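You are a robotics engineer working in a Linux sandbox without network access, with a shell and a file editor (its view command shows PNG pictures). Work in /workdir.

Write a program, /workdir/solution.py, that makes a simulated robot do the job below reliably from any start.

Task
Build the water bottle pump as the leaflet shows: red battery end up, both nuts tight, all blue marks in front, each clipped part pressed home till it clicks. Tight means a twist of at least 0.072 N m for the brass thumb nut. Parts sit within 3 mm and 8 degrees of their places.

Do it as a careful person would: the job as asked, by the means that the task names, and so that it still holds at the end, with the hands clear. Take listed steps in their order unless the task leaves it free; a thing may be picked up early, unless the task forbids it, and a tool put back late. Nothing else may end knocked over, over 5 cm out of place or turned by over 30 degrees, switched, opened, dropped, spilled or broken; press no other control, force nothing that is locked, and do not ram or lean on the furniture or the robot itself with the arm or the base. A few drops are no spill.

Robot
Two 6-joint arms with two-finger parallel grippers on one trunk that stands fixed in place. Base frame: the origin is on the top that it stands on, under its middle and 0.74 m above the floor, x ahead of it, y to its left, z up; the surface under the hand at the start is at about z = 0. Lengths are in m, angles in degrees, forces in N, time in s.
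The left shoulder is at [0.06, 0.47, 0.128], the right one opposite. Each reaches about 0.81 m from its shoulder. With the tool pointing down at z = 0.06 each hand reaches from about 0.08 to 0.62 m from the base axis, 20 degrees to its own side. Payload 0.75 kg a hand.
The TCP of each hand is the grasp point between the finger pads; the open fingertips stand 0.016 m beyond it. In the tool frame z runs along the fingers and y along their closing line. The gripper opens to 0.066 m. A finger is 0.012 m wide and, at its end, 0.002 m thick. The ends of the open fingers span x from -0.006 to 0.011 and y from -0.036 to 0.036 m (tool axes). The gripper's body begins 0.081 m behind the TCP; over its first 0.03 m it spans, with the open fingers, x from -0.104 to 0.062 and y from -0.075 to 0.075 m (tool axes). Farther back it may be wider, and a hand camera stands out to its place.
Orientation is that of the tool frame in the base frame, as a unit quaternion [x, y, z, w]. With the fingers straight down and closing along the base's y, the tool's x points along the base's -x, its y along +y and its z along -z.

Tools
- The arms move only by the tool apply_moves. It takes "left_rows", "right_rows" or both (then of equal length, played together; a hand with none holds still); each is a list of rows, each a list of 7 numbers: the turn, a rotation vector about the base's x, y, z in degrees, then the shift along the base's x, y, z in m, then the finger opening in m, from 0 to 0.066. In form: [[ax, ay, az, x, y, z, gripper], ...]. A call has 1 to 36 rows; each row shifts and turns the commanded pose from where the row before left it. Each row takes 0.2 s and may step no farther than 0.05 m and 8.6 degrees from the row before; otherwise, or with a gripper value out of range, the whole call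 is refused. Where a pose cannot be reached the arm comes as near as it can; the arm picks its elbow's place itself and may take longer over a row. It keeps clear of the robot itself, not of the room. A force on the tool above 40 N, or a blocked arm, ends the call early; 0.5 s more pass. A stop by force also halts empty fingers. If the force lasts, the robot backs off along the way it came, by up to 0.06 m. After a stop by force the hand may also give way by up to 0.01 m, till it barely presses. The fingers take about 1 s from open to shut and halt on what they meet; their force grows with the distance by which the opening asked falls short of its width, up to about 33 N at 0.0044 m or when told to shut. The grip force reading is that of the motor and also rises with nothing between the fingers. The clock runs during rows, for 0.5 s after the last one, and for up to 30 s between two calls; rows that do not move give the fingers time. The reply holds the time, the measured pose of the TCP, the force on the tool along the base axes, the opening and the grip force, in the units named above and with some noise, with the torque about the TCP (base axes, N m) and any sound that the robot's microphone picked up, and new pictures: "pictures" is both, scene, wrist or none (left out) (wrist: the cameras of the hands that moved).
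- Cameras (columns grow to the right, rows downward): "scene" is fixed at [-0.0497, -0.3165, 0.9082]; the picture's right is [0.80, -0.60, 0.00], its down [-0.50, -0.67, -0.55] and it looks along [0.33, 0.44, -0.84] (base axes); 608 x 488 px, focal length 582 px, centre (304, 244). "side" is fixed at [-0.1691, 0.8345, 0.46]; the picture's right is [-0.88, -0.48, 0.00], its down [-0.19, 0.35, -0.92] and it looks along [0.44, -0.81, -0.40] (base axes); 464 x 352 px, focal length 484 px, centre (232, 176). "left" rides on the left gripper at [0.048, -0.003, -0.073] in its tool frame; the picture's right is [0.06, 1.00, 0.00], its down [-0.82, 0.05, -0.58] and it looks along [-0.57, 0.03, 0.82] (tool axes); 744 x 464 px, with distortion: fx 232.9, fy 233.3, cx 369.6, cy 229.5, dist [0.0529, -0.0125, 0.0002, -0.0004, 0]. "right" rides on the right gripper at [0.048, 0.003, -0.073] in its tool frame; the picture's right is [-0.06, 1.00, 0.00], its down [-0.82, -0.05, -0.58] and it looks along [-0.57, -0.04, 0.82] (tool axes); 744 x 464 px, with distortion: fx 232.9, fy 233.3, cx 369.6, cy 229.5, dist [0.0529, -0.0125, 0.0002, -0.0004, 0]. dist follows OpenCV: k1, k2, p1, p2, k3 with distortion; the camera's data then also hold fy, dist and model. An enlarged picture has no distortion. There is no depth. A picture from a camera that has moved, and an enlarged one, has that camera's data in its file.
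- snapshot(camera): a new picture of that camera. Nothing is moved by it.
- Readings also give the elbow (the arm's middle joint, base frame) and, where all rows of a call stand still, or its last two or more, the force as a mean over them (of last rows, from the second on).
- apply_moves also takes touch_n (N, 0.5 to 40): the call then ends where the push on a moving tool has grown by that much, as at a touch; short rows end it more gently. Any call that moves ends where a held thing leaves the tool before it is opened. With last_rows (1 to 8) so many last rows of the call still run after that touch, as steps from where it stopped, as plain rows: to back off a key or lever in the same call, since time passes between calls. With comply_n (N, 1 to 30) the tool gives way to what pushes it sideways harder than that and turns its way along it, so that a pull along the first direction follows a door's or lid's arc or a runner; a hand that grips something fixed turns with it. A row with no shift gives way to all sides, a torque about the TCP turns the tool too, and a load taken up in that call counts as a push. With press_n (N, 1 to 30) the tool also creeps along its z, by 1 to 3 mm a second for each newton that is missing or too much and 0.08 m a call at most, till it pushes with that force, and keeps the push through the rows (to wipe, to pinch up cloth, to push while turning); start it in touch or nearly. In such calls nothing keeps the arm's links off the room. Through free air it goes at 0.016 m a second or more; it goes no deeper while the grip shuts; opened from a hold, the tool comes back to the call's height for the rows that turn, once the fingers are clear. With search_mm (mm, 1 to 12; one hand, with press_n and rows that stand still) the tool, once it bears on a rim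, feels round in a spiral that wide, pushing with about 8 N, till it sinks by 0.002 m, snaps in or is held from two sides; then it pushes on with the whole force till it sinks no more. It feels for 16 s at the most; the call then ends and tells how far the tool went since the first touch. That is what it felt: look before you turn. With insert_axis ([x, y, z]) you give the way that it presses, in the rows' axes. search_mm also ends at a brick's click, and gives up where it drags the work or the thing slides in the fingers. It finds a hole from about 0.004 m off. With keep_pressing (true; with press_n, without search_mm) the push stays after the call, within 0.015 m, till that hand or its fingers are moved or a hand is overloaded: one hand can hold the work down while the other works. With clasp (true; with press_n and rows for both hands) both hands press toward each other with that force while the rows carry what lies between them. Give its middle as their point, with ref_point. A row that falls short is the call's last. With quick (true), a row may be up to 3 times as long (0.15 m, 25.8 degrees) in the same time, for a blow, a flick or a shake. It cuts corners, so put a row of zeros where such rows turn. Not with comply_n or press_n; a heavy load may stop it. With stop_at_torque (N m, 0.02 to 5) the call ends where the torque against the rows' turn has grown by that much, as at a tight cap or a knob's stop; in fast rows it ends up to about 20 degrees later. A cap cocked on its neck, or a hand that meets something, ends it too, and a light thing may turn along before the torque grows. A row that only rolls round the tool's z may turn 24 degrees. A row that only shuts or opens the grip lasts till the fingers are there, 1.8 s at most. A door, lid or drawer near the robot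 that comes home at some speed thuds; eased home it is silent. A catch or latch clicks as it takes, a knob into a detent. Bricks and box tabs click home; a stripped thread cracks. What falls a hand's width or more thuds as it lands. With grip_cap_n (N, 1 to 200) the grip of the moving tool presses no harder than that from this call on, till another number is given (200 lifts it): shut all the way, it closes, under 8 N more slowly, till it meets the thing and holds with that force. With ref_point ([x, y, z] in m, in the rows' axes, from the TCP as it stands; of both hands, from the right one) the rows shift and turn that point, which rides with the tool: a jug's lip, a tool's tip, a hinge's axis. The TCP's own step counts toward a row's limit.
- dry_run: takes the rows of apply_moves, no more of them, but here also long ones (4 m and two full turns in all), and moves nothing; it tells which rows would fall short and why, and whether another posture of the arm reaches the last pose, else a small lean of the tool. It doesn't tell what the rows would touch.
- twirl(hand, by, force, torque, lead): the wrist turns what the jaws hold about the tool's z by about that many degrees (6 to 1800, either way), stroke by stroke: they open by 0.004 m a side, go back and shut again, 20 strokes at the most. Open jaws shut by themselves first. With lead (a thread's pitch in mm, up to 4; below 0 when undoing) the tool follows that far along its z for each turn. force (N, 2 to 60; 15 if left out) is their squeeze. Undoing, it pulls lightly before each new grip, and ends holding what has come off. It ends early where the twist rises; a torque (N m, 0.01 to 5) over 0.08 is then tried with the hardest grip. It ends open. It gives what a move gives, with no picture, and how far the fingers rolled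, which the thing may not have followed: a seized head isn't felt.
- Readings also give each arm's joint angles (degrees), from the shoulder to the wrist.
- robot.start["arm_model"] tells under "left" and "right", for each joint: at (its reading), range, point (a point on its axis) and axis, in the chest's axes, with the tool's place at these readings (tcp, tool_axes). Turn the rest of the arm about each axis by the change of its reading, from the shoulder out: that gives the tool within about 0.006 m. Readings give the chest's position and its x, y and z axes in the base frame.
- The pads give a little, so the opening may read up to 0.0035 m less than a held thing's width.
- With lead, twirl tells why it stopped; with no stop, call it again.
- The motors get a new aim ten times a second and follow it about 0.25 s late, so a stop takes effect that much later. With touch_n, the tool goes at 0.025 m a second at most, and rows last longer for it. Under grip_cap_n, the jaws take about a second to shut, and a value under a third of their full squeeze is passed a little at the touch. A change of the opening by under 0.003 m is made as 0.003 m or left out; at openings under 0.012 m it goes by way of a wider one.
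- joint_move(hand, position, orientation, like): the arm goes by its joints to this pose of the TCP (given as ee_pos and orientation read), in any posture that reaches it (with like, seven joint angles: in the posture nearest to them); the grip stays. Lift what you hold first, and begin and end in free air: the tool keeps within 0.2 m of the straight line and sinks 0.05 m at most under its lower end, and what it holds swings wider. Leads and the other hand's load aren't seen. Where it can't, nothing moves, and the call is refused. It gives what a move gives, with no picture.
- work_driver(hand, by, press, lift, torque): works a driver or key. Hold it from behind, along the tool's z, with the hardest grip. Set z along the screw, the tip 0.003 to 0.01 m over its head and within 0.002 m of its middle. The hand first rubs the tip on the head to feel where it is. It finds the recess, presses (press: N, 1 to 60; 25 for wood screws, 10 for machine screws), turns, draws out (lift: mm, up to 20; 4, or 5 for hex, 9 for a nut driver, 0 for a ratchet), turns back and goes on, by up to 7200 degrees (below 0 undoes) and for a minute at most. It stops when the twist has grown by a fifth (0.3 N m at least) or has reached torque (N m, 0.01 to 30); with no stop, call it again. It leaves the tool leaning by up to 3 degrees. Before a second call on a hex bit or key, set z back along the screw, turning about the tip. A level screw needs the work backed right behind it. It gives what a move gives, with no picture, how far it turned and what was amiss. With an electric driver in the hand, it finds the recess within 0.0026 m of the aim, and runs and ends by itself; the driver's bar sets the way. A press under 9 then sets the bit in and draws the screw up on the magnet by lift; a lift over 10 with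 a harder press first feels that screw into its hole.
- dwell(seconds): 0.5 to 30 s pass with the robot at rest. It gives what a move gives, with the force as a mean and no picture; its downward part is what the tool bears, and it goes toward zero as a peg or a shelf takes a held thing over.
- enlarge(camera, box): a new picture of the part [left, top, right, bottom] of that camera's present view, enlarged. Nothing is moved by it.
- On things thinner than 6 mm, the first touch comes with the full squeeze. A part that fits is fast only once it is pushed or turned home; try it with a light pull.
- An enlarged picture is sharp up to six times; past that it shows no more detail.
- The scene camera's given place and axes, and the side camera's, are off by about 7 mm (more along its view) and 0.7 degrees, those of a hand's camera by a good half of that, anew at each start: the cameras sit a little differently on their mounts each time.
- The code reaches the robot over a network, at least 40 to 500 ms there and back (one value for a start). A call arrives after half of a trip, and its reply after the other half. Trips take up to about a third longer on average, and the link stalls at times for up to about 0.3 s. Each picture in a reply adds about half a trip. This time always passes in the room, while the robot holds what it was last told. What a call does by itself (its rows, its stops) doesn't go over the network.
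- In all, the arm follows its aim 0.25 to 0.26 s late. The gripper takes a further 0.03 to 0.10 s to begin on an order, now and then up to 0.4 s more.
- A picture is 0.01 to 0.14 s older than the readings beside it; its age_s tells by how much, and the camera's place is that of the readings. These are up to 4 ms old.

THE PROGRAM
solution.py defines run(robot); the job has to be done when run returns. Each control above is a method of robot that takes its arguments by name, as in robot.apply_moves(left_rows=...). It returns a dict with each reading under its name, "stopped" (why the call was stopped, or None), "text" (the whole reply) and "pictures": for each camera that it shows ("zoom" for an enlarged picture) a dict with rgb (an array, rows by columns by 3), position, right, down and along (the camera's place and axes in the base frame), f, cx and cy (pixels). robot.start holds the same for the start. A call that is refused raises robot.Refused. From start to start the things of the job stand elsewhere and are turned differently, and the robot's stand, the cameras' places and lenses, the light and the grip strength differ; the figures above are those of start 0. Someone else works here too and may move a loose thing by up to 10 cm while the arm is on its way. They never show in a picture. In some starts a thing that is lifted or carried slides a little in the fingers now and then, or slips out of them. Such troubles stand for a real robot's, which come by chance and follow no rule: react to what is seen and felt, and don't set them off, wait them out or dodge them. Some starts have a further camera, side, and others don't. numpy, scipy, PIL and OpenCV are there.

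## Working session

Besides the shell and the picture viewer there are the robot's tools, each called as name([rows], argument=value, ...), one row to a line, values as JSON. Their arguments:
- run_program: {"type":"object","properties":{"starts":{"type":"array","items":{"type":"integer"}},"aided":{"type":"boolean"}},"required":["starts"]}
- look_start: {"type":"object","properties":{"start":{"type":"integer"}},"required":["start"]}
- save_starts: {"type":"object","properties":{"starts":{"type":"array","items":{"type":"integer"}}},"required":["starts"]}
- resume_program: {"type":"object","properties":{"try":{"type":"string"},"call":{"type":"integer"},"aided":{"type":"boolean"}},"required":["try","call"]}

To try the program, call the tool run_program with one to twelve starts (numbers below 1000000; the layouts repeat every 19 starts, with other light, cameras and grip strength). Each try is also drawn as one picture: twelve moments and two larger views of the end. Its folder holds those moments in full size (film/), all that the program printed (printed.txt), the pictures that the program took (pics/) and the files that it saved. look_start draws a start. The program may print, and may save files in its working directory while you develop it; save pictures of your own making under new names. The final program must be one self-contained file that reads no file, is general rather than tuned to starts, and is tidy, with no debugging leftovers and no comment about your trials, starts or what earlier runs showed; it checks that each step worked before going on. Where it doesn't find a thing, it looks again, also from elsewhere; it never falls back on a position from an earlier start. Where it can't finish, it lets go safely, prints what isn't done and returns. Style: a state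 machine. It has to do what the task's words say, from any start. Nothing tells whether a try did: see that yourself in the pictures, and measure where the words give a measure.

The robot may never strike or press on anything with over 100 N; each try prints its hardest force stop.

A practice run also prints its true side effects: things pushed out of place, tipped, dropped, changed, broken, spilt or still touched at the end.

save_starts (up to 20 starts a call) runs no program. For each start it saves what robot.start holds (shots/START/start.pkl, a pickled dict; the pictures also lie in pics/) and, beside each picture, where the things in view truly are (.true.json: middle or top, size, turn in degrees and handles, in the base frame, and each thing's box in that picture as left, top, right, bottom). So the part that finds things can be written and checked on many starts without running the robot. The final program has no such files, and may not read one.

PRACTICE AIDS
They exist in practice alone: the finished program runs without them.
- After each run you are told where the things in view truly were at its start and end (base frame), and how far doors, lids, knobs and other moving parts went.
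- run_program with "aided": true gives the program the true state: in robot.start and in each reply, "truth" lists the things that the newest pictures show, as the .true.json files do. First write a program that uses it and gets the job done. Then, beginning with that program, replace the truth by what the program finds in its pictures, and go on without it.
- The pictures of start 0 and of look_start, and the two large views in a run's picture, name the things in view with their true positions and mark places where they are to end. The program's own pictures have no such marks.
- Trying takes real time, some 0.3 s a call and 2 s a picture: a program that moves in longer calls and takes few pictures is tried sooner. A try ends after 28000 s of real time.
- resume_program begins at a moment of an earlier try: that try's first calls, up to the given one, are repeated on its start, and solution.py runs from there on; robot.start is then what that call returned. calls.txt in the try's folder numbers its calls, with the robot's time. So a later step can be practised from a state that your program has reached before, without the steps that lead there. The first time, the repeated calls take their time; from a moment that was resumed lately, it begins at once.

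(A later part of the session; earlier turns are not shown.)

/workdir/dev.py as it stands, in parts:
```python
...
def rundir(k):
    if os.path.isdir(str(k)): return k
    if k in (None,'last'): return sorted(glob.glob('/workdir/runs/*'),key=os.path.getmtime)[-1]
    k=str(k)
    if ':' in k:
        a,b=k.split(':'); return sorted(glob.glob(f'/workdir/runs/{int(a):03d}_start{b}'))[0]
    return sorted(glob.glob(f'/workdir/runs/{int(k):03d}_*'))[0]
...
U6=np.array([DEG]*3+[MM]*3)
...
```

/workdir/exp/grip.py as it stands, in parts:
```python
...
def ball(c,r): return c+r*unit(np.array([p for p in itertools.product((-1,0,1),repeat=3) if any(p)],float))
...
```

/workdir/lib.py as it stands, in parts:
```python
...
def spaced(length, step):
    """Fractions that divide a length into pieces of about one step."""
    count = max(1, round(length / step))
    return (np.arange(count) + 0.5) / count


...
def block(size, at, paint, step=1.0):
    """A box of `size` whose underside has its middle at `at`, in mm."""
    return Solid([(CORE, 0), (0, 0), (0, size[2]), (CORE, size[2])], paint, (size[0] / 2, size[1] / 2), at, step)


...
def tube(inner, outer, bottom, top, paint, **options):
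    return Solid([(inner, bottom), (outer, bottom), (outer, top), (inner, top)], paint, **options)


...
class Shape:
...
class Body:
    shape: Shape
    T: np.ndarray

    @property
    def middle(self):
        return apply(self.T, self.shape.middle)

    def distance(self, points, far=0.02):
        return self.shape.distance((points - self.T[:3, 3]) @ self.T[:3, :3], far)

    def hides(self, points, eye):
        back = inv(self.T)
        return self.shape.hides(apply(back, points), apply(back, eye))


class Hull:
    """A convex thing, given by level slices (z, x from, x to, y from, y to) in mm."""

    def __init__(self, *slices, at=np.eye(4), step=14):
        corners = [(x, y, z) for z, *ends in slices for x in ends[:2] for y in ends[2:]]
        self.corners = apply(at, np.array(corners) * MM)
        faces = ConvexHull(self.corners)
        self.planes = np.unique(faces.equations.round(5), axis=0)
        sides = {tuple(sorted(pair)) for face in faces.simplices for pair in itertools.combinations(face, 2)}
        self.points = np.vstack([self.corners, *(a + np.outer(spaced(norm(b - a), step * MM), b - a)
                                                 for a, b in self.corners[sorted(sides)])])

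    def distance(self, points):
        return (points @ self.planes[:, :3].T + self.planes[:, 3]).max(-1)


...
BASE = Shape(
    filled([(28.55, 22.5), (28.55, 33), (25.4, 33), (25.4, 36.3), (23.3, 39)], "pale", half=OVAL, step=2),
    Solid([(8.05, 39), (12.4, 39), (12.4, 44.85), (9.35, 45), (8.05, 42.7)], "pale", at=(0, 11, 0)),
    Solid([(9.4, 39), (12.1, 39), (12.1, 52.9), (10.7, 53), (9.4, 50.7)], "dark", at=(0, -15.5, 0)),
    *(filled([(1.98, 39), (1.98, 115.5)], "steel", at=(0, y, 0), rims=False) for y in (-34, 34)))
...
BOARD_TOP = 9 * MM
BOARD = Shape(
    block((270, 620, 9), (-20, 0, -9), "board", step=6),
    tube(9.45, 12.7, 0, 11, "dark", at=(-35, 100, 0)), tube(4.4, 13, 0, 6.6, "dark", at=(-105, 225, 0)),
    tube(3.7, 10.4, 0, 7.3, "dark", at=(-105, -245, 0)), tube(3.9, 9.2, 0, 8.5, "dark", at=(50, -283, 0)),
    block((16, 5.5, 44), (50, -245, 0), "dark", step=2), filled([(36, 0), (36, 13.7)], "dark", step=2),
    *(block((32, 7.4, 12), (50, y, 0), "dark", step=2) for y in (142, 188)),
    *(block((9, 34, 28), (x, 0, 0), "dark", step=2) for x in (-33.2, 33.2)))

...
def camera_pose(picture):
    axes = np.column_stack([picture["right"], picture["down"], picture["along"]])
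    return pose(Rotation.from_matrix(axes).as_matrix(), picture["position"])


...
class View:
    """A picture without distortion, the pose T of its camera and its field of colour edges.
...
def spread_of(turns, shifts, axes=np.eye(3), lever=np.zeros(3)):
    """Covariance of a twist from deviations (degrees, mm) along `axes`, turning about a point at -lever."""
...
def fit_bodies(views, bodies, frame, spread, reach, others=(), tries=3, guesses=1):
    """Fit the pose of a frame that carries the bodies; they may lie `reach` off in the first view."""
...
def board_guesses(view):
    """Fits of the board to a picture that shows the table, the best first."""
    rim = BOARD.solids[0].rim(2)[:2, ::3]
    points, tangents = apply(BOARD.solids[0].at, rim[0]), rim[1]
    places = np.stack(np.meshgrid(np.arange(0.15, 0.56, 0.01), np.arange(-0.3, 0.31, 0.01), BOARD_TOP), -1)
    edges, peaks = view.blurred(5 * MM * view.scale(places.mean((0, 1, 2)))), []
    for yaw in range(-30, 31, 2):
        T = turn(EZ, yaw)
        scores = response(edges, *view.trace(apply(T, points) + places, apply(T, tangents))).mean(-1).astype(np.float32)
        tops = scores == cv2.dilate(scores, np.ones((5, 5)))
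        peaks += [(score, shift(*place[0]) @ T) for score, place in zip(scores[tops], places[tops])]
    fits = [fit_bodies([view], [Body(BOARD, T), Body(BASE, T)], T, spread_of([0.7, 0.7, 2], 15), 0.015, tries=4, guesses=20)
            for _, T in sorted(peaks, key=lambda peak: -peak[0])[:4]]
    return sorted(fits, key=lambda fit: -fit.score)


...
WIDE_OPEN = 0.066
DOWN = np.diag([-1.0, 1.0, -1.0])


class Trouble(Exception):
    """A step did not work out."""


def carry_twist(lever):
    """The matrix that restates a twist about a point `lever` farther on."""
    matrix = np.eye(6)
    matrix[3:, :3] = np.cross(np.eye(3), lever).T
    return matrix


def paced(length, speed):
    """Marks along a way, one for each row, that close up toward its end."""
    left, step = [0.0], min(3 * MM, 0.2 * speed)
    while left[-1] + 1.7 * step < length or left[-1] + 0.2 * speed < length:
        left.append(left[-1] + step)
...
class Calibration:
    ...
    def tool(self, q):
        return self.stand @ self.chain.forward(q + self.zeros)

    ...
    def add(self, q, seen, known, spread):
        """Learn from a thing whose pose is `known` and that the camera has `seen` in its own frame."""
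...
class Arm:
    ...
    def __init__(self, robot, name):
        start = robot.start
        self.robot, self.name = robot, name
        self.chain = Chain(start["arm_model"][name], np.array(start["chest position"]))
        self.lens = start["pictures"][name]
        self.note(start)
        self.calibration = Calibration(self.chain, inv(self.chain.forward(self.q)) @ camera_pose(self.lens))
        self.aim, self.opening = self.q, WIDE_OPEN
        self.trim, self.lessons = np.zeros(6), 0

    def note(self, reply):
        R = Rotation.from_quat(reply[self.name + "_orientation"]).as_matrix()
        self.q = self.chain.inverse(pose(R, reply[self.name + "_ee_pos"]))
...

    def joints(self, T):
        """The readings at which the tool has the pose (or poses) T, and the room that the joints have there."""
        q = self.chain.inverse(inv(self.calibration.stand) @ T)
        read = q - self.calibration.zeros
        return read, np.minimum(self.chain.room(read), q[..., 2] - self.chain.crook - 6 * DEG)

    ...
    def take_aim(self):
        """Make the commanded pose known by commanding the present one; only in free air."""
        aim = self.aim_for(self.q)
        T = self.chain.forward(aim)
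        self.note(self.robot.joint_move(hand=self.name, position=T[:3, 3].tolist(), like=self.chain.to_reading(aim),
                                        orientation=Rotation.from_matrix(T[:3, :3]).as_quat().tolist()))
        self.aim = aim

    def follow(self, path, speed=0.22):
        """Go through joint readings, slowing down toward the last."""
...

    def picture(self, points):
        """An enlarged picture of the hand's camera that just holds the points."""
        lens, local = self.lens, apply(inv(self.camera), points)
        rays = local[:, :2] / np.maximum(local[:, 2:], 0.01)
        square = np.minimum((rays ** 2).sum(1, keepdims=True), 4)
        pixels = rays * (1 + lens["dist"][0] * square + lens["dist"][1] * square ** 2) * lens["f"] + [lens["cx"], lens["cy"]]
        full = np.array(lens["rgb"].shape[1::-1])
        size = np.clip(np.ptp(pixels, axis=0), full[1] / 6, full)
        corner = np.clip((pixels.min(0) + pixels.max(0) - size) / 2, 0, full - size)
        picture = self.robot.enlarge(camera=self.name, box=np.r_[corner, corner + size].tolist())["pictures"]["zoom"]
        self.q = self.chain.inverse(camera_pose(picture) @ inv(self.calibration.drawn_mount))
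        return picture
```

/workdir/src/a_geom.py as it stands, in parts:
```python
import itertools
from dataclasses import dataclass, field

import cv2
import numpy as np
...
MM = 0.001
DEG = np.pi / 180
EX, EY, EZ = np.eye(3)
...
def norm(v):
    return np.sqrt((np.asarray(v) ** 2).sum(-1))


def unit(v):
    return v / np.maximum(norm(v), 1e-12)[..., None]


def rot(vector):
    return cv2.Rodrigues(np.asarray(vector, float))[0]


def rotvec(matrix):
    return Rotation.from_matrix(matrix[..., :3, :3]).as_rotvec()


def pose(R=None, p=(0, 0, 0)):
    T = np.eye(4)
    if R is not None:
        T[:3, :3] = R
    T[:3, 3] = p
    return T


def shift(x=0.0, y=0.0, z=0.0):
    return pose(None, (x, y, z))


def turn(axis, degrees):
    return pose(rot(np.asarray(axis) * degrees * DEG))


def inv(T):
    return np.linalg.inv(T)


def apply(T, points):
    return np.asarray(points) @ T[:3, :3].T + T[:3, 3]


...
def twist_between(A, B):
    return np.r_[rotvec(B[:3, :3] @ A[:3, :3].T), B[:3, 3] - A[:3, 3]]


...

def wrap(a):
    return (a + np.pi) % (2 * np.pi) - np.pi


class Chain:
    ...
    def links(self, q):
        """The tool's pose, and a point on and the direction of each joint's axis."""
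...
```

View /workdir/v/a.png

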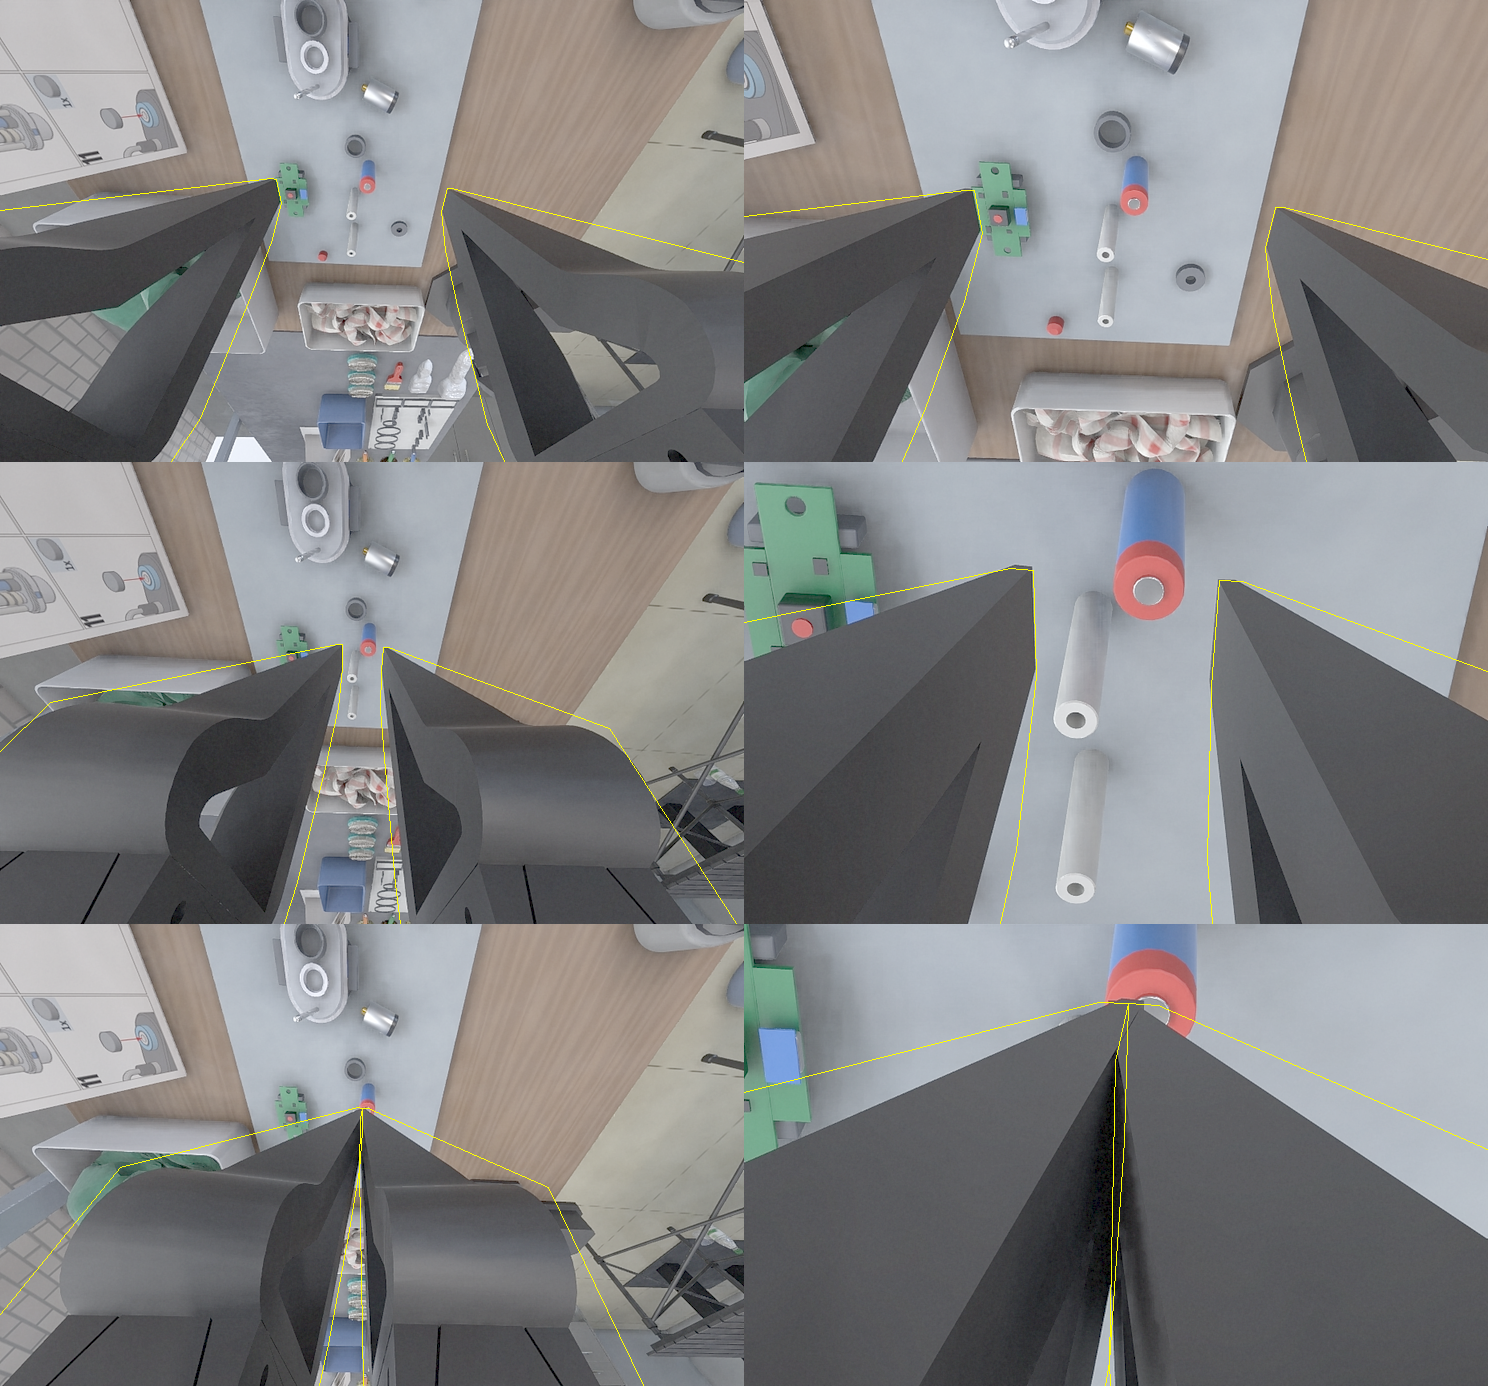

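```bash
cd /workdir && python3 - <<'EOF'
s=open('src/b_shapes.py').read()
s=s[:s.index("\n\nclass Hull:")]
s+='''

def lofted(*slices):
    """The corners of level rectangles, each given as (z, x from, x to, y from, y to) in mm."""
    return np.array([(x, y, z) for z, *ends in slices for x in ends[:2] for y in ends[2:]]) * MM


class Hulls:
    """The union of the convex hulls of sets of corners."""

    def __init__(self, *corner_sets):
        self.corner_sets = corner_sets
        hulls = [ConvexHull(corners) for corners in corner_sets]
        planes = [np.unique(hull.equations.round(5), axis=0) for hull in hulls]
        self.planes, self.firsts = np.vstack(planes), np.cumsum([0, *map(len, planes[:-1])])
        sides = [hull.points[np.delete(face, k)] for hull in hulls for i, face in enumerate(hull.simplices)
                 for k, j in enumerate(hull.neighbors[i]) if i < j and norm(hull.equations[i] - hull.equations[j]) > 1e-4]
        self.points = np.vstack([*corner_sets, *(a + np.outer(spaced(norm(b - a), 14 * MM), b - a) for a, b in sides)])

    def distance(self, points):
        gaps = self.planes[:, :3] @ points.T + self.planes[:, 3:]
        return np.min([part.max(0) for part in np.split(gaps, self.firsts[1:])], axis=0)
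'''
open('src/b_shapes.py','w').write(s)
s=open('src/a_geom.py').read()
s=s.replace("from dataclasses import dataclass, field\n","from dataclasses import dataclass, field\nfrom functools import lru_cache\n")
s=s.replace('''def wrap(a):''','''def ball(middle, radius):
    """Points on a sphere."""
    return middle + radius * unit(np.array([way for way in itertools.product((-1.0, 0.0, 1.0), repeat=3) if any(way)]))


def wrap(a):''')
open('src/a_geom.py','w').write(s)
s=open('src/c_parts.py').read()
s=s.replace('''BOARD = Shape(
    block((270, 620, 9), (-20, 0, -9), "board", step=6),
    tube(9.45''','''BOARD = Shape(block((270, 620, 9), (-20, 0, -9), "board", step=6))
HOLDERS = [Shape(solid) for solid in (
    tube(9.45''').replace('''for x in (-33.2, 33.2)))''','''for x in (-33.2, 33.2)))]''')
open('src/c_parts.py','w').write(s)
s=open('src/d_vision.py').read()
s=s.replace("[Body(BOARD, T), Body(BASE, T)], T, spread_of([0.7, 0.7, 2], 15), 0.015, tries=4, guesses=20)","[Body(shape, T) for shape in (BOARD, BASE, *HOLDERS)], T, spread_of([0.7, 0.7, 2], 15),\n                       0.015, tries=4, guesses=20)")
open('src/d_vision.py','w').write(s)
s=open('src/e_arm.py').read()
s=s.replace('''DOWN = np.diag([-1.0, 1.0, -1.0])
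''','''DOWN = np.diag([-1.0, 1.0, -1.0])
FINGERTIP = np.array([2.5, 0, 15.7]) * MM
FINGER = lofted((15.7, -2.8, 7.8, 0, 2), (0, -10.5, 11.5, 0.3, 8), (-20, -20, 18.5, 2.4, 16.5), (-48, -31, 28, 5, 26.5),
                (-78, -22, 19, 6, 26.5))
PALM = [lofted((-72, -37, 25, -80, 80), (-105, -37, 25, -80, 80)),
        lofted((-63, 38, 66, -15, 15), (-100, 20, 66, -15, 15), (-135, 0, 25, -15, 15)),
        lofted((-88, -112, -30, -28, 28), (-145, -122, -30, -28, 28)),
        lofted((-100, -42, 42, -42, 42), (-250, -42, 42, -42, 42))]


def fingers(opening):
    return [(FINGER + EY * opening / 2) * [1, side, 1] for side in (1, -1)]


@lru_cache(maxsize=None)
def hand_hulls(opening_mm):
    return Hulls(*fingers(opening_mm * MM), *PALM)
''')
s=s.replace('''        self.trim, self.lessons = np.zeros(6), 0

    def note''','''        self.trim, self.lessons = np.zeros(6), 0
        self.part, self.hold = None, None

    def note''')
s=s.replace('''    def picture(self, points):
        """An enlarged picture of the hand's camera that just holds the points."""''','''    def view(self, points):
        """An enlarged picture of the hand's camera that just holds the points, with the fingers masked."""''')
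s=s.replace('''        return picture
''','''        masks = [np.vstack([ball(corner, 0.6 * MM) for corner in apply(self.T, finger)]) for finger in fingers(self.width)]
        return View(picture, self.camera, masks)
''')
s=s.replace('''    def joints(self, T):''','''    @property
    def load(self):
        """What the hand holds, in the tool's frame."""
        return Body(self.part.shape, self.hold) if self.part else None

    def forearm(self, q):
        """Points along the forearm's axis."""
        points = apply(self.calibration.stand, self.chain.links(q + self.calibration.zeros)[1])
        return np.linspace(points[2], points[3], 8)

    def joints(self, T):''')
open('src/e_arm.py','w').write(s)
EOF
cat > src/f_cell.py <<'EOF'


# ---------------------------------------------------------------------------
# The work cell: what is in the way, and how the hands get about and look
# ---------------------------------------------------------------------------

KEEP_OUT = [lofted((-9, -900, 900, -900, 900), (-300, -900, 900, -900, 900)),
            lofted((0, -155, 115, -310, 310), (-99, -155, 115, -310, 310)),
            lofted((-9, 166, 600, -340, 142), (320, 340, 600, -340, 142)),
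            lofted((-9, 118, 600, 182, 600), (140, 118, 600, 182, 600)),
            lofted((-9, -185, 600, 355, 600), (70, -185, 600, 355, 600))]
UNSEEN = lofted((-9, -400, 400, -600, 600), (150, -400, 400, -600, 600))
TRUNK = [lofted((0, -60, 60, -60, 60), (900, -160, 60, -160, 160)),
         *(lofted((0, -100, 135, y - 85, y + 85), (100, -100, 120, y - 70, y + 70)) for y in (-470, 470))]
FOREARM_RADIUS = 0.05
GAZE = unit(np.array([0, -0.5, 1]))
ATTITUDES = np.array([turn(EZ, way) @ turn(EX, tilt) @ turn(EZ, roll - way) @ pose(DOWN)
                      for tilt in (0, 15, 30, 45) for way in range(0, 360 if tilt else 1, 30) for roll in range(0, 360, 20)])


class Obstacles:
    CELL = 0.016

    def __init__(self, points, zones):
        cells, self.cell_of = np.unique(np.round(points / self.CELL), axis=0, return_inverse=True)
        self.points, self.cells, self.zones = points, cells * self.CELL, zones

    def gap_to(self, thing, points, T, enough):
        """How far a thing at the pose T, with its own points, is from the obstacles; `enough` at the most."""
        R, p = T[:3, :3], T[:3, 3]
        gap = min(enough, self.zones.distance(apply(T, points)).min())
        if gap > -3 * MM:
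            near = thing.distance((self.cells - p) @ R) < gap + 0.87 * self.CELL
            if near.any():
                gap = min(gap, thing.distance((self.points[near[self.cell_of.ravel()]] - p) @ R).min())
        return gap

    def hand_gap(self, T, opening, enough=0.02):
        hand = hand_hulls(round(opening / MM))
        return self.gap_to(hand, hand.points, T, enough)

    def body_gap(self, body, enough=0.02):
        return self.gap_to(body.shape, body.shape.hull[::3], body.T, enough)

    def arm_gap(self, arm, q, enough=0.02):
        """The same for an arm at the readings q, with what it holds."""
        T, forearm = arm.calibration.tool(q), arm.forearm(q)
        gap = min(self.zones.distance(forearm).min(), norm(self.cells - forearm[:, None]).min()) - FOREARM_RADIUS
        gap = self.hand_gap(T, max(arm.opening, arm.width), min(gap, enough))
        return self.body_gap(Body(arm.part.shape, T @ arm.hold), gap) if arm.part else gap


class Cell:
    """The arms, the board with the pump's base (its pose is `frame`) and the parts."""

    def __init__(self, robot):
        self.robot = robot
        self.arms = [Arm(robot, "left"), Arm(robot, "right")]
        self.parts, self.fixtures, self.frame, self.zones = [], [], None, None

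    def lay_out(self, frame, surveyed):
        self.frame = frame
        self.fixtures = [Body(shape, frame) for shape in (BOARD, BASE, *HOLDERS)]
        self.zones = Hulls(*(apply(frame, zone) for zone in KEEP_OUT + [UNSEEN] * (not surveyed)), *TRUNK)

    def other(self, arm):
        return self.arms[arm is self.arms[0]]

    def bodies(self, without=()):
        """The fixtures and those parts whose places are known and that no hand holds."""
        held = [arm.part for arm in self.arms]
        return self.fixtures + [part for part in self.parts if part.T is not None and part not in (*held, *without)]

    def obstacles(self, without=(), arm=None):
        """What the hands have to keep off; for a given arm that includes the other one."""
        points = [apply(body.T, body.shape.hull) for body in self.bodies(without)[1:]]
        if arm:
            other = self.other(arm)
            points.append(apply(other.T, hand_hulls(round(other.width / MM)).points))
            points += [ball(point, FOREARM_RADIUS) for point in other.forearm(other.q)]
            if other.part and other.part not in without:
                points.append(apply(other.T @ other.hold, other.part.shape.hull))
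        return Obstacles(np.vstack(points), self.zones)

    def route(self, arm, q, obstacles):
        """Joint readings that lead clear of everything to q, by as low a way as there is, or None."""
        def leg_is_clear(a, b):
            length = np.abs(b - a) @ [0.6, 0.6, 0.45, 0.25, 0.25, 0.12]
            for t in sorted(spaced(length, 0.02), key=lambda t: abs(t - 0.5)):
                here = a + t * (b - a)
                needed = min(0.018, *(gap - 1.5 * MM + 0.05 * np.abs(here - end).max() for end, gap in ends))
                if obstacles.arm_gap(arm, here, needed) < needed:
                    return False
            return True

        def raised(end):
            T, above = arm.calibration.tool(end), [(0.0, end)]
            inward = unit((arm.chain.shoulder - T[:3, 3]) * [1, 1, 0])
            for height, pull in itertools.product((0.03, 0.06, 0.1, 0.15, 0.22), (0, 0.6, -0.4)):
                over, room = arm.joints(shift(*(height * (EZ + pull * inward))) @ T)
                if room > 2 * DEG:
                    above.append((height * (1 + abs(pull)), over))
            return above

        ends = [(end, obstacles.arm_gap(arm, end)) for end in (arm.q, q)]
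        first, last, checked = raised(arm.q), raised(q), {}
        pairs = sorted(itertools.product(first, last), key=lambda pair: pair[0][0] + pair[1][0])
        for (_, a), (_, b) in pairs:
            for leg in ((arm.q, a), (b, q), (a, b)):
                key = tuple(map(id, leg))
                if key not in checked:
                    checked[key] = leg_is_clear(*leg)
                if not checked[key]:
                    break
            else:
                return [a, b, q]
        return None

    def travel(self, arm, goals, without=()):
        """Take the arm to the first of some joint readings that it can get to."""
        obstacles = self.obstacles(without, arm)
        for q in itertools.islice(goals, 6):
            path = self.route(arm, q, obstacles)
            if path:
                return arm.follow(path)
        raise Trouble(f"the {arm.name} arm has no clear way")

    def park(self, arm):
        side = np.sign(arm.chain.shoulder[1])
        if arm.T[1, 3] * side < 0.43 or arm.T[2, 3] < 0.2:
            self.travel(arm, [arm.joints(pose(DOWN, (0.29, 0.47 * side, 0.25)))[0]])

    def viewpoints(self, arm, target, distance, attitudes=ATTITUDES):
        """Tool poses and joint readings at which the hand's camera sees the target past the fingers."""
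        poses = attitudes.copy()
        poses[:, :3, 3] = target - attitudes[:, :3, :3] @ apply(arm.calibration.mount, distance * GAZE)
        q, room = arm.joints(poses)
        return poses[room > 4 * DEG], q[room > 4 * DEG]

    def calibrate(self, arm, count=12):
        """Learn the arm's errors from views of the base, each chosen to tell as much as possible."""
        calibration, known = arm.calibration, self.frame @ shift(z=0.045)
        target, tried = apply(self.frame, 0.06 * EZ), []
        obstacles = self.obstacles(arm=arm)
        for attempt in range(2 * count):
            unsure = len(calibration.sightings) < 3
            choices = np.vstack([self.viewpoints(arm, target, distance, ATTITUDES[(attempt + k) % 5::5])[1]
                                 for k, distance in enumerate((0.32, 0.36) if unsure else (0.23, 0.28, 0.35))])
            merits = [np.linalg.slogdet(calibration.doubt(q, known[:3, 3]))[1] - 0.8 * np.abs(q - arm.q).max()
                      - sum(5 * (np.abs(q - old).max() < 0.5) for old in tried) for q in choices]
            self.travel(arm, (q for q in choices[np.argsort(merits)[::-1]] if obstacles.arm_gap(arm, q) > 0.015))
            tried.append(arm.q)
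            doubt = calibration.doubt(arm.q, known[:3, 3])
            reach = 1.8 * np.sqrt(np.trace(doubt[3:, 3:])) + 3 * MM
            view = arm.view(ball(target, 0.07 + reach))
            fit = fit_bodies([view], self.fixtures, known, doubt + spread_of(1, 3), reach,
                             tries=8 if unsure else 2, guesses=40 if unsure else 4)
            trace("calibrate", arm.name, reach / MM, fit.score, twist_between(known, fit.T) / UNITS)
            if fit.score > (0.4 if reach > 0.03 else 0.5):
                calibration.add(arm.q, inv(view.T) @ fit.T, known, fit.spread)
            if len(calibration.sightings) >= count and norm(fit.T[:3, 3] - known[:3, 3]) < 2 * MM:
                return
        raise Trouble(f"the {arm.name} arm could not be calibrated")
EOF
cat > devhead.py <<'EOF'

# ---- development only ----
import pickle as _pk, time as _tm, sys as _sys
cv2.setNumThreads(1)
_LOG = open('log.txt', 'w', buffering=1)
_NOW = [0, 0]
UNITS = np.array([DEG] * 3 + [MM] * 3)
def log(*a):
    print(f'[{_NOW[0]} {_NOW[1]:.0f}s cpu{_tm.process_time():.0f}]', *[np.round(x, 2).tolist() if isinstance(x, np.ndarray) else round(float(x), 3) if isinstance(x, (float, np.floating)) else x for x in a], file=_LOG)
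trace = log
class Rec:
    def __init__(s, robot):
        s._r = robot; s.start = robot.start; s.Refused = robot.Refused
        s._f = open('rec.pkl', 'wb'); s.n = 0; s.spent = {}; s.truth = {}
        s._put('start', {}, robot.start)
    def _put(s, name, kw, r):
        s.last = r
        r = dict(r)
        _NOW[:] = s.n, r.get('time_s', _NOW[1])
        r['pictures'] = {c: dict(p, rgb=None) for c, p in r.get('pictures', {}).items()}
        _pk.dump((name, kw, r), s._f); s._f.flush()
    def __getattr__(s, name):
        f = getattr(s._r, name)
        def call(**kw):
            t = _tm.time()
            r = f(**kw)
            s.n += 1
            c = s.spent.setdefault(name, [0, 0]); c[0] += 1; c[1] = round(c[1] + _tm.time() - t, 2)
            s._put(name, kw, r)
            return r
        return call
_VIEWS = open('views.pkl', 'wb')
def keep(view, *tag):
    _pk.dump(dict(tag=tag, call=_NOW[0], T=view.T, f=view.f, centre=view.centre, png=cv2.imencode('.png', view.rgb)[1], clear=cv2.imencode('.png', (view.clear * 255).astype(np.uint8))[1]), _VIEWS); _VIEWS.flush()
EOF
cat >> dev.py <<'EOF'
import lib
lib.trace=lambda *a:None;lib.UNITS=UNITS=U6;lib.keep=lambda *a:None
def kept(k=None):
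    out=[]
    with open(rundir(k)+'/views.pkl','rb') as f:
        while True:
            try: out.append(pickle.load(f))
            except (EOFError,pickle.UnpicklingError): break
    return out
def asview(d):
    c=d['centre']+.5+.5j;v=View(dict(rgb=cv2.imdecode(d['png'],1),f=d['f'],cx=c.real,cy=c.imag),d['T'])
    v.clear=cv2.imdecode(d['clear'],0).astype(np.float32)/255;v.levels[0]*=v.clear[...,None];v.tag=d['tag'];return v
EOF
cat > exp/survey.py <<'EOF'
def begin(robot):
    robot=Rec(robot);p=robot.start['pictures']['scene']
    T=board_guesses(View(p,camera_pose(p)))[0].T
    F=pose(rot(EZ*rotvec(T)[2]),[*T[:2,3],BOARD_TOP])
    c=Cell(robot);c.lay_out(F,False);L,R=c.arms
    R.take_aim();L.take_aim()
    c.park(L);c.calibrate(R);c.park(R);c.calibrate(L)
    U=np.r_[[DEG]*9,[MM]*3,[DEG]*3,[MM]*3]
    for a in c.arms: log(a.calibration.errors/U)
    _pk.dump(dict(F=F,cal=[(a.calibration.errors,a.calibration.spread,a.calibration.sightings) for a in c.arms]),open('cal.pkl','wb'))
    return robot,c,F,L,R
def goto(c,A,target,distance,R0=None,eye=None):
    c.park(c.other(A));P,Q=c.viewpoints(A,target,distance);ob=c.obstacles(arm=A)
    cost=np.abs(Q-A.q).max(1)*.15
    if R0 is not None: cost=cost+norm(rotvec(P[:,:3,:3]@R0.T))
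    if eye is not None: cost=cost+2*norm(unit((P@A.calibration.mount)[:,:3,3]-target)-unit(eye))
    c.travel(A,(q for q in Q[np.argsort(cost)] if ob.arm_gap(A,q)>.012))
def run(robot):
    robot,c,F,L,R=begin(robot);truth={}
    def snap(A,pts,*tag):
        v=A.view(pts);keep(v,*tag,A.name,A.q)
        for t in robot.last.get('truth',[]): truth[t['name'],tuple(t['centre'])]=t
    for A,y,xs in((L,.26,(-.19,-.04,.11)),(L,0,(.11,-.04,-.19)),(R,-.26,(-.19,-.04,.11))):
        for x in xs:
            t=apply(F,[x,y,0]);goto(c,A,t,.38,DOWN);snap(A,ball(t,.105),'survey',x,y)
    log(len(truth),str(robot.last.get('truth'))[:300])
    b=[t for t in truth.values() if t['name']=='pump base'][0]['centre'];M=F@shift(-b[0],-b[1],-.009)
    box=lambda t,r:apply(M,lofted(*[(z/MM,t['centre'][0]/MM-r,t['centre'][0]/MM+r,t['centre'][1]/MM-r,t['centre'][1]/MM+r) for z in t['foot_top_z']]))
    c.zones=Hulls(*(apply(F,z) for z in KEEP_OUT),*TRUNK,*(box(t,max(t['size'][:2+(t['tilt']>20)])/MM*.6) for t in truth.values() if 'parts board' not in t['name']))
    for t in sorted(truth.values(),key=lambda t:t['centre'][1]):
        if t['name'] in('pump base','pump parts board'): continue
        p=apply(M,t['centre']);r=norm(t['size'])/2;A=L if p[1]>0 else R
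        for eye in ((0,0,1),(-1,0,.8),(.5,.87,.8),(.5,-.87,.8)):
            try: goto(c,A,p,.125+1.6*r,eye=np.array(eye,float))
            except Trouble as e: log(t['name'],e);continue
            snap(A,ball(p,r+.004),'part',t,M)
    log(robot.spent)
EOF
./mk.sh exp/survey.py
```

```text
(no output)
```

run_program(starts=[0,6,13], aided=true)

```text
start 0: the program crashed; ended at 137 s after 73 calls; force stops 0; side effects: none; picture: runs/012_start0/film.png
truly, at the start (base frame, m): red valve middle [0.343, 0.182, 0.017], turned -21.0 degrees; blue battery middle [0.297, 0.214, 0.042], turned 35.0 degrees; white spacer middle [0.31, 0.25, 0.043], turned -90.0 degrees; white spacer middle [0.31, 0.31, 0.043], turned -90.0 degrees; green circuit board middle [0.395, 0.25, 0.027], turned -90.0 degrees; blue lamp ring middle [0.327, -0.161, 0.013], turned -132.0 degrees; pump head middle [0.277, 0.409, 0.016], turned -47.0 degrees; pump motor middle [0.408, 0.337, 0.021], turned -145.0 degrees; brass thumb nut middle [0.24, -0.015, 0.014], turned -90.0 degrees; brass thumb nut middle [0.24, -0.07, 0.014], turned -90.0 degrees; black pump shell middle [0.437, -0.036, 0.038], turned 108.0 degrees; grey pump lid middle [0.312, -0.068, 0.022], turned -74.0 degrees; silver key middle [0.165, -0.171, 0.008], turned 10.0 degrees; steel spout middle [0.461, -0.191, 0.013], turned -1.0 degrees; pump base middle [0.345, 0.085, 0.067], turned -90.0 degrees; pump parts board middle [0.325, 0.085, 0.026], turned -90.0 degrees
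truly, at the end (base frame, m): red valve middle [0.343, 0.182, 0.017], turned -21.0 degrees; blue battery middle [0.297, 0.214, 0.042], turned 35.0 degrees; white spacer middle [0.31, 0.25, 0.043], turned -90.0 degrees; white spacer middle [0.31, 0.31, 0.043], turned -90.0 degrees; green circuit board middle [0.395, 0.25, 0.027], turned -90.0 degrees; blue lamp ring middle [0.327, -0.161, 0.013], turned -132.0 degrees; pump head middle [0.277, 0.409, 0.016], turned -47.0 degrees; pump motor middle [0.408, 0.337, 0.021], turned -145.0 degrees; brass thumb nut middle [0.24, -0.015, 0.014], turned -90.0 degrees; brass thumb nut middle [0.24, -0.07, 0.014], turned -90.0 degrees; black pump shell middle [0.437, -0.036, 0.038], turned 108.0 degrees; grey pump lid middle [0.312, -0.068, 0.022], turned -74.0 degrees; silver key middle [0.165, -0.171, 0.008], turned 10.0 degrees; steel spout middle [0.461, -0.191, 0.013], turned -1.0 degrees; tea towel middle [0.291, 0.532, 0.02], its own corners [[0.404, 0.457, 0.029], [0.404, 0.606, 0.005], [0.19, 0.606, 0.005], [0.182, 0.461, 0.024]], 25% lying open; white towel tub middle [0.293, 0.53, 0.025], turned -90.0 degrees
Traceback (most recent call last):
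  File "solution.py", line 1094, in run
    c.zones=Hulls(*(apply(F,z) for z in KEEP_OUT),*TRUNK,*(box(t,max(t['size'][:2+(t['tilt']>20)])/MM*.6) for t in truth.values() if 'parts board' not in t['name']))
            ~~~~~^^^^^^^^^^^^^^^^^^^^^^^^^^^^^^^^^^^^^^^^^^^^^^^^^^^^^^^^^^^^^^^^^^^^^^^^^^^^^^^^^^^^^^^^^^^^^^^^^^^^^^^^^^^^^^^^^^^^^^^^^^^^^^^^^^^^^^^^^^^^^^^^^^^^
  File "solution.py", line 1094, in <genexpr>
    c.zones=Hulls(*(apply(F,z) for z in KEEP_OUT),*TRUNK,*(box(t,max(t['size'][:2+(t['tilt']>20)])/MM*.6) for t in truth.values() if 'parts board' not in t['name']))
                                                                     ~^^^^^^^^
KeyError: 'size'

start 6: the program crashed; ended at 173 s after 83 calls; force stops 0; side effects: none; picture: runs/012_start6/film.png
truly, at the start (base frame, m): red valve middle [0.202, 0.203, 0.017], turned 159.0 degrees; blue battery middle [0.334, 0.154, 0.042], turned 174.0 degrees; white spacer middle [0.31, 0.2, 0.043], turned -90.0 degrees; white spacer middle [0.31, 0.26, 0.043], turned -90.0 degrees; green circuit board middle [0.395, 0.2, 0.027], turned -90.0 degrees; blue lamp ring middle [0.185, -0.221, 0.011], turned 117.0 degrees; pump head middle [0.148, 0.351, 0.011], turned 178.0 degrees; pump motor middle [0.246, 0.0, 0.021], turned 163.0 degrees; brass thumb nut middle [0.247, -0.109, 0.014], turned 171.0 degrees; brass thumb nut middle [0.259, -0.173, 0.014], turned -151.0 degrees; black pump shell middle [0.448, -0.11, 0.038], turned 12.0 degrees; grey pump lid middle [0.32, -0.1, 0.022], turned -90.0 degrees; silver key middle [0.315, -0.269, 0.017], turned 114.0 degrees; steel spout middle [0.394, -0.203, 0.016], turned -166.0 degrees; pump base middle [0.345, 0.035, 0.067],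 turned -90.0 degrees; pump parts board middle [0.325, 0.035, 0.026], turned -90.0 degrees
truly, at the end (base frame, m): red valve middle [0.202, 0.203, 0.017], turned 159.0 degrees; blue battery middle [0.334, 0.154, 0.042], turned 174.0 degrees; white spacer middle [0.31, 0.2, 0.043], turned -90.0 degrees; white spacer middle [0.31, 0.26, 0.043], turned -90.0 degrees; green circuit board middle [0.395, 0.2, 0.027], turned -90.0 degrees; blue lamp ring middle [0.185, -0.221, 0.011], turned 117.0 degrees; pump head middle [0.148, 0.351, 0.011], turned 178.0 degrees; pump motor middle [0.246, 0.0, 0.021], turned 163.0 degrees; brass thumb nut middle [0.247, -0.109, 0.014], turned 171.0 degrees; brass thumb nut middle [0.259, -0.173, 0.014], turned -151.0 degrees; black pump shell middle [0.448, -0.11, 0.038], turned 12.0 degrees; grey pump lid middle [0.32, -0.1, 0.022], turned -90.0 degrees; silver key middle [0.315, -0.269, 0.017], turned 114.0 degrees; steel spout middle [0.394, -0.203, 0.016], turned -166.0 degrees; tea towel middle [0.291, 0.482, 0.02], its own corners [[0.404, 0.407, 0.029], [0.404, 0.556, 0.005], [0.19, 0.556, 0.005], [0.182, 0.411, 0.024]], 25% lying open; white towel tub middle [0.293, 0.48, 0.025], turned -90.0 degrees
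Traceback (most recent call last):
  File "solution.py", line 1094, in run
    c.zones=Hulls(*(apply(F,z) for z in KEEP_OUT),*TRUNK,*(box(t,max(t['size'][:2+(t['tilt']>20)])/MM*.6) for t in truth.values() if 'parts board' not in t['name']))
            ~~~~~^^^^^^^^^^^^^^^^^^^^^^^^^^^^^^^^^^^^^^^^^^^^^^^^^^^^^^^^^^^^^^^^^^^^^^^^^^^^^^^^^^^^^^^^^^^^^^^^^^^^^^^^^^^^^^^^^^^^^^^^^^^^^^^^^^^^^^^^^^^^^^^^^^^^
  File "solution.py", line 1094, in <genexpr>
    c.zones=Hulls(*(apply(F,z) for z in KEEP_OUT),*TRUNK,*(box(t,max(t['size'][:2+(t['tilt']>20)])/MM*.6) for t in truth.values() if 'parts board' not in t['name']))
                                                                     ~^^^^^^^^
KeyError: 'size'

start 13: the program crashed; ended at 142 s after 75 calls; force stops 0; side effects: none; picture: runs/012_start13/film.png
truly, at the start (base frame, m): red valve middle [0.253, 0.326, 0.017], turned -168.0 degrees; blue battery middle [0.291, 0.198, 0.042], turned 102.0 degrees; white spacer middle [0.31, 0.25, 0.043], turned -90.0 degrees; white spacer middle [0.31, 0.31, 0.043], turned -90.0 degrees; green circuit board middle [0.395, 0.25, 0.027], turned -90.0 degrees; blue lamp ring middle [0.349, -0.128, 0.013], turned -88.0 degrees; pump head middle [0.386, 0.337, 0.02], turned 35.0 degrees; pump motor middle [0.366, 0.175, 0.021], turned 150.0 degrees; brass thumb nut middle [0.269, -0.031, 0.014], turned 159.0 degrees; brass thumb nut middle [0.251, -0.122, 0.014], turned -123.0 degrees; black pump shell middle [0.436, -0.029, 0.038], turned -178.0 degrees; grey pump lid middle [0.32, -0.05, 0.022], turned -90.0 degrees; silver key middle [0.196, -0.155, 0.017], turned -171.0 degrees; steel spout middle [0.395, -0.165, 0.038], turned -90.0 degrees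; tea towel middle [0.291, 0.532, 0.02], its own corners [[0.404, 0.457, 0.029], [0.404, 0.606, 0.005], [0.19, 0.606, 0.005], [0.182, 0.461, 0.024]], 25% lying open; white towel tub middle [0.293, 0.53, 0.025], turned -90.0 degrees
truly, at the end (base frame, m): red valve middle [0.253, 0.326, 0.017], turned -168.0 degrees; blue battery middle [0.291, 0.198, 0.042], turned 102.0 degrees; white spacer middle [0.31, 0.25, 0.043], turned -90.0 degrees; white spacer middle [0.31, 0.31, 0.043], turned -90.0 degrees; green circuit board middle [0.395, 0.25, 0.027], turned -90.0 degrees; blue lamp ring middle [0.349, -0.128, 0.013], turned -88.0 degrees; pump head middle [0.386, 0.337, 0.02], turned 35.0 degrees; pump motor middle [0.366, 0.175, 0.021], turned 150.0 degrees; brass thumb nut middle [0.269, -0.031, 0.014], turned 159.0 degrees; brass thumb nut middle [0.251, -0.122, 0.014], turned -123.0 degrees; black pump shell middle [0.436, -0.029, 0.038], turned -178.0 degrees; grey pump lid middle [0.32, -0.05, 0.022], turned -90.0 degrees; silver key middle [0.196, -0.155, 0.017], turned -171.0 degrees; steel spout middle [0.395, -0.165, 0.038], turned -90.0 degrees; tea towel middle [0.291, 0.532, 0.02], its own corners [[0.404, 0.457, 0.029], [0.404, 0.606, 0.005], [0.19, 0.606, 0.005], [0.182, 0.461, 0.024]], 25% lying open; white towel tub middle [0.293, 0.53, 0.025], turned -90.0 degrees
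Traceback (most recent call last):
  File "solution.py", line 1094, in run
    c.zones=Hulls(*(apply(F,z) for z in KEEP_OUT),*TRUNK,*(box(t,max(t['size'][:2+(t['tilt']>20)])/MM*.6) for t in truth.values() if 'parts board' not in t['name']))
            ~~~~~^^^^^^^^^^^^^^^^^^^^^^^^^^^^^^^^^^^^^^^^^^^^^^^^^^^^^^^^^^^^^^^^^^^^^^^^^^^^^^^^^^^^^^^^^^^^^^^^^^^^^^^^^^^^^^^^^^^^^^^^^^^^^^^^^^^^^^^^^^^^^^^^^^^^
  File "solution.py", line 1094, in <genexpr>
    c.zones=Hulls(*(apply(F,z) for z in KEEP_OUT),*TRUNK,*(box(t,max(t['size'][:2+(t['tilt']>20)])/MM*.6) for t in truth.values() if 'parts board' not in t['name']))
                                                                     ~^^^^^^^^
KeyError: 'size'
```

```bash
cd /workdir && cut -c1-170 runs/012_start6/log.txt; grep -v calibrate runs/012_start0/log.txt | cut -c1-200; grep calibrate runs/012_start13/log.txt | cut -c1-150; tail -3 runs/012_start0/calls.txt | cut -c1-200
```

```text
[5 8s cpu1] calibrate right 84.96 0.417 [-2.02, 0.26, 2.1, -2.9, -7.68, -0.42]
[7 14s cpu2] calibrate right 31.714 0.624 [-1.54, 0.4, 0.53, 12.06, -4.9, -1.08]
[9 19s cpu2] calibrate right 11.773 0.286 [1.05, -1.25, 0.34, 9.86, 6.89, 2.5]
[11 22s cpu2] calibrate right 10.138 0.287 [0.85, -1.16, -0.1, 10.3, 1.69, 0.34]
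[13 26s cpu2] calibrate right 11.946 0.383 [1.06, -1.21, 0.93, 7.61, 6.59, 15.86]
[15 30s cpu2] calibrate right 10.876 0.274 [1.19, -1.11, 0.7, 11.59, 2.68, -0.08]
[17 35s cpu2] calibrate right 11.435 0.314 [-0.45, -2.26, -0.9, -0.43, 11.18, 6.69]
[19 37s cpu2] calibrate right 8.35 0.208 [1.34, -0.29, 1.77, 4.37, 3.11, 1.7]
[21 43s cpu3] calibrate right 9.398 0.626 [1.3, -0.7, 0.94, 9.27, 2.51, 9.88]
[23 47s cpu3] calibrate right 6.001 0.622 [-0.31, 0.72, 0.11, -0.56, -1.46, -0.72]
[25 53s cpu3] calibrate right 4.72 0.641 [0.11, 0.07, 0.13, -1.27, -0.08, -0.37]
[27 56s cpu3] calibrate right 3.978 0.659 [-0.03, 0.02, -0.11, -0.09, -0.77, -0.67]
[29 61s cpu3] calibrate right 3.748 0.657 [0.11, 0.13, -0.05, -0.64, 0.09, 0.05]
[31 67s cpu3] calibrate right 3.808 0.588 [0.23, -0.15, -0.12, 0.03, 1.63, 0.71]
[33 72s cpu3] calibrate right 3.64 0.697 [0.04, 0.03, 0.06, 0.01, 0.2, 0.58]
[35 75s cpu4] calibrate right 3.666 0.665 [-0.06, 0.05, 0.03, 0.75, -0.29, 0.23]
[37 78s cpu4] calibrate right 3.652 0.559 [0.19, -0.34, 0.05, -0.52, 0.06, -0.95]
[39 82s cpu4] calibrate right 3.638 0.591 [0.21, -0.06, 0.1, 0.01, 0.07, 0.3]
[42 88s cpu4] calibrate left 84.273 0.534 [-1.87, 0.46, 0.75, 4.35, 5.22, 18.65]
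[44 94s cpu4] calibrate left 31.435 0.636 [0.41, 0.29, -0.53, 1.81, 3.15, -1.74]
[46 98s cpu4] calibrate left 10.724 0.606 [0.36, -0.35, 0.17, 1.38, 3.11, -2.33]
[48 103s cpu5] calibrate left 5.891 0.694 [0.01, 0.41, 0.18, 0.75, -0.97, 0.73]
[50 111s cpu5] calibrate left 4.25 0.634 [-0.0, 0.08, -0.15, -0.44, -0.31, -1.23]
[52 114s cpu5] calibrate left 3.793 0.723 [-0.11, 0.23, -0.14, 0.24, -0.3, -0.27]
[54 121s cpu5] calibrate left 3.777 0.644 [0.16, -0.51, 0.16, 0.03, 0.21, 0.34]
[56 126s cpu6] calibrate left 3.81 0.707 [-0.29, -0.05, -0.08, 1.02, 0.05, -0.27]
[58 130s cpu6] calibrate left 3.691 0.617 [0.15, -0.41, 0.05, 0.09, 0.8, 1.1]
[60 134s cpu6] calibrate left 3.683 0.7 [-0.1, -0.05, 0.07, 0.81, 0.19, -0.73]
[62 138s cpu6] calibrate left 3.652 0.599 [-0.01, -0.18, 0.02, 0.26, 0.82, 0.84]
[64 142s cpu6] calibrate left 3.654 0.625 [0.18, -0.05, 0.03, 0.02, -0.02, 0.26]
[64 142s cpu6] [-0.14, 0.41, -0.03, 1.67, -0.04, -1.1, -0.09, -0.47, -1.13, -0.08, -6.23, -1.72, -0.2, -0.08, 0.34, -3.69, 3.1, 5.01]
[64 142s cpu6] [0.06, 0.32, -0.44, -0.78, -2.49, 3.28, 0.52, -0.17, -0.16, -19.29, -8.44, -3.95, 0.14, -0.25, 0.12, -3.16, 2.61, 7.22]
[83 172s cpu7] 20 [{'name': 'red valve', 'centre': [0.202, 0.203, 0.017], 'size': [0.015, 0.015, 0.016], 'yaw': 159.0, 'tilt': 0, 'foot_top_z': [0.009, 0.025]}, {'name': 
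[54 110s cpu6] [-0.13, 0.56, 0.28, 1.75, -0.5, -2.89, -0.01, -0.69, -0.51, 7.13, -0.15, -0.82, 0.09, -0.28, 0.11, -1.61, 0.7, 1.91]
[54 110s cpu6] [0.51, 1.09, -0.53, -3.79, -1.28, -0.64, 0.39, -0.85, 0.87, 1.51, 1.34, -4.09, 0.05, 0.32, -0.11, 1.67, 0.65, -1.57]
[73 137s cpu7] 21 [{'name': 'red valve', 'centre': [0.343, 0.182, 0.017], 'size': [0.015, 0.015, 0.016], 'yaw': -21.0, 'tilt': 0, 'foot_top_z': [0.009, 0.025]}, {'name': 'blue battery', 'centre': [0.2
[5 8s cpu1] calibrate right 87.058 0.577 [-0.43, -2.47, -0.6, 17.83, -2.19, -10.17]
[7 14s cpu2] calibrate right 34.198 0.645 [0.33, 0.65, 0.18, -6.06, 3.72, 4.09]
[9 17s cpu2] calibrate right 9.479 0.639 [0.25, -0.44, -0.32, 0.45, 0.89, 1.27]
[11 22s cpu2] calibrate right 5.038 0.722 [-0.01, 0.23, -0.09, -0.9, 0.7, 1.01]
[13 28s cpu2] calibrate right 4.188 0.661 [-0.16, 0.1, 0.06, 1.1, -0.29, 0.83]
[15 30s cpu2] calibrate right 3.778 0.684 [-0.03, 0.22, -0.12, 0.02, 0.13, 0.34]
[17 33s cpu2] calibrate right 3.741 0.648 [-0.01, 0.01, -0.03, 0.21, -0.12, 0.27]
[19 37s cpu2] calibrate right 3.688 0.629 [0.18, -0.19, 0.05, -0.33, -0.15, -0.33]
[21 40s cpu2] calibrate right 3.637 0.643 [0.05, -0.13, 0.05, 0.24, -0.04, 0.38]
[23 43s cpu3] calibrate right 3.633 0.662 [-0.11, 0.07, 0.04, -0.48, -0.28, 0.65]
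[25 46s cpu3] calibrate right 3.616 0.676 [0.07, -0.11, -0.01, 0.11, 0.04, 0.38]
[27 52s cpu3] calibrate right 3.632 0.679 [-0.08, 0.04, 0.07, -0.12, -0.23, 0.18]
[30 61s cpu3] calibrate left 82.573 0.369 [-1.15, -1.73, -1.81, 5.95, -19.68, 20.16]
[32 63s cpu3] calibrate left 82.363 0.316 [-0.73, -3.07, -1.53, 7.24, -24.06, 11.06]
[34 66s cpu3] calibrate left 83.134 0.582 [-2.3, 2.13, -3.77, -6.32, -12.92, 2.55]
[36 74s cpu6] calibrate left 32.14 0.592 [-0.55, -0.33, -0.18, 0.71, -7.55, 5.51]
[38 79s cpu6] calibrate left 15.35 0.628 [0.25, 0.2, -0.03, 1.77, 0.27, 1.23]
[40 84s cpu6] calibrate left 4.538 0.669 [0.23, 0.26, 0.14, 0.29, -0.98, 0.96]
[42 86s cpu6] calibrate left 3.885 0.655 [0.11, -0.04, -0.02, 0.08, -0.28, 0.03]
[44 89s cpu7] calibrate left 3.797 0.63 [0.12, -0.52, -0.01, 0.27, 0.2, 0.95]
[46 95s cpu7] calibrate left 3.843 0.721 [-0.16, 0.16, -0.01, -0.39, -0.08, 0.31]
[48 99s cpu7] calibrate left 3.794 0.633 [-0.15, -0.16, -0.0, -0.1, 0.12, 0.86]
[50 104s cpu7] calibrate left 3.743 0.678 [0.26, 0.23, 0.04, 0.03, 0.35, 0.35]
[52 110s cpu7] calibrate left 3.64 0.627 [-0.04, -0.28, -0.01, 0.16, -0.1, 0.18]
[54 113s cpu8] calibrate left 3.612 0.571 [0.03, -0.08, 0.19, 0.27, -0.07, -0.38]
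[56 115s cpu8] calibrate left 3.6 0.661 [0.16, -0.11, -0.17, -0.38, 0.1, 0.06]
71 134.8 s enlarge
72 136.8 s apply_moves
73 136.9 s enlarge
```

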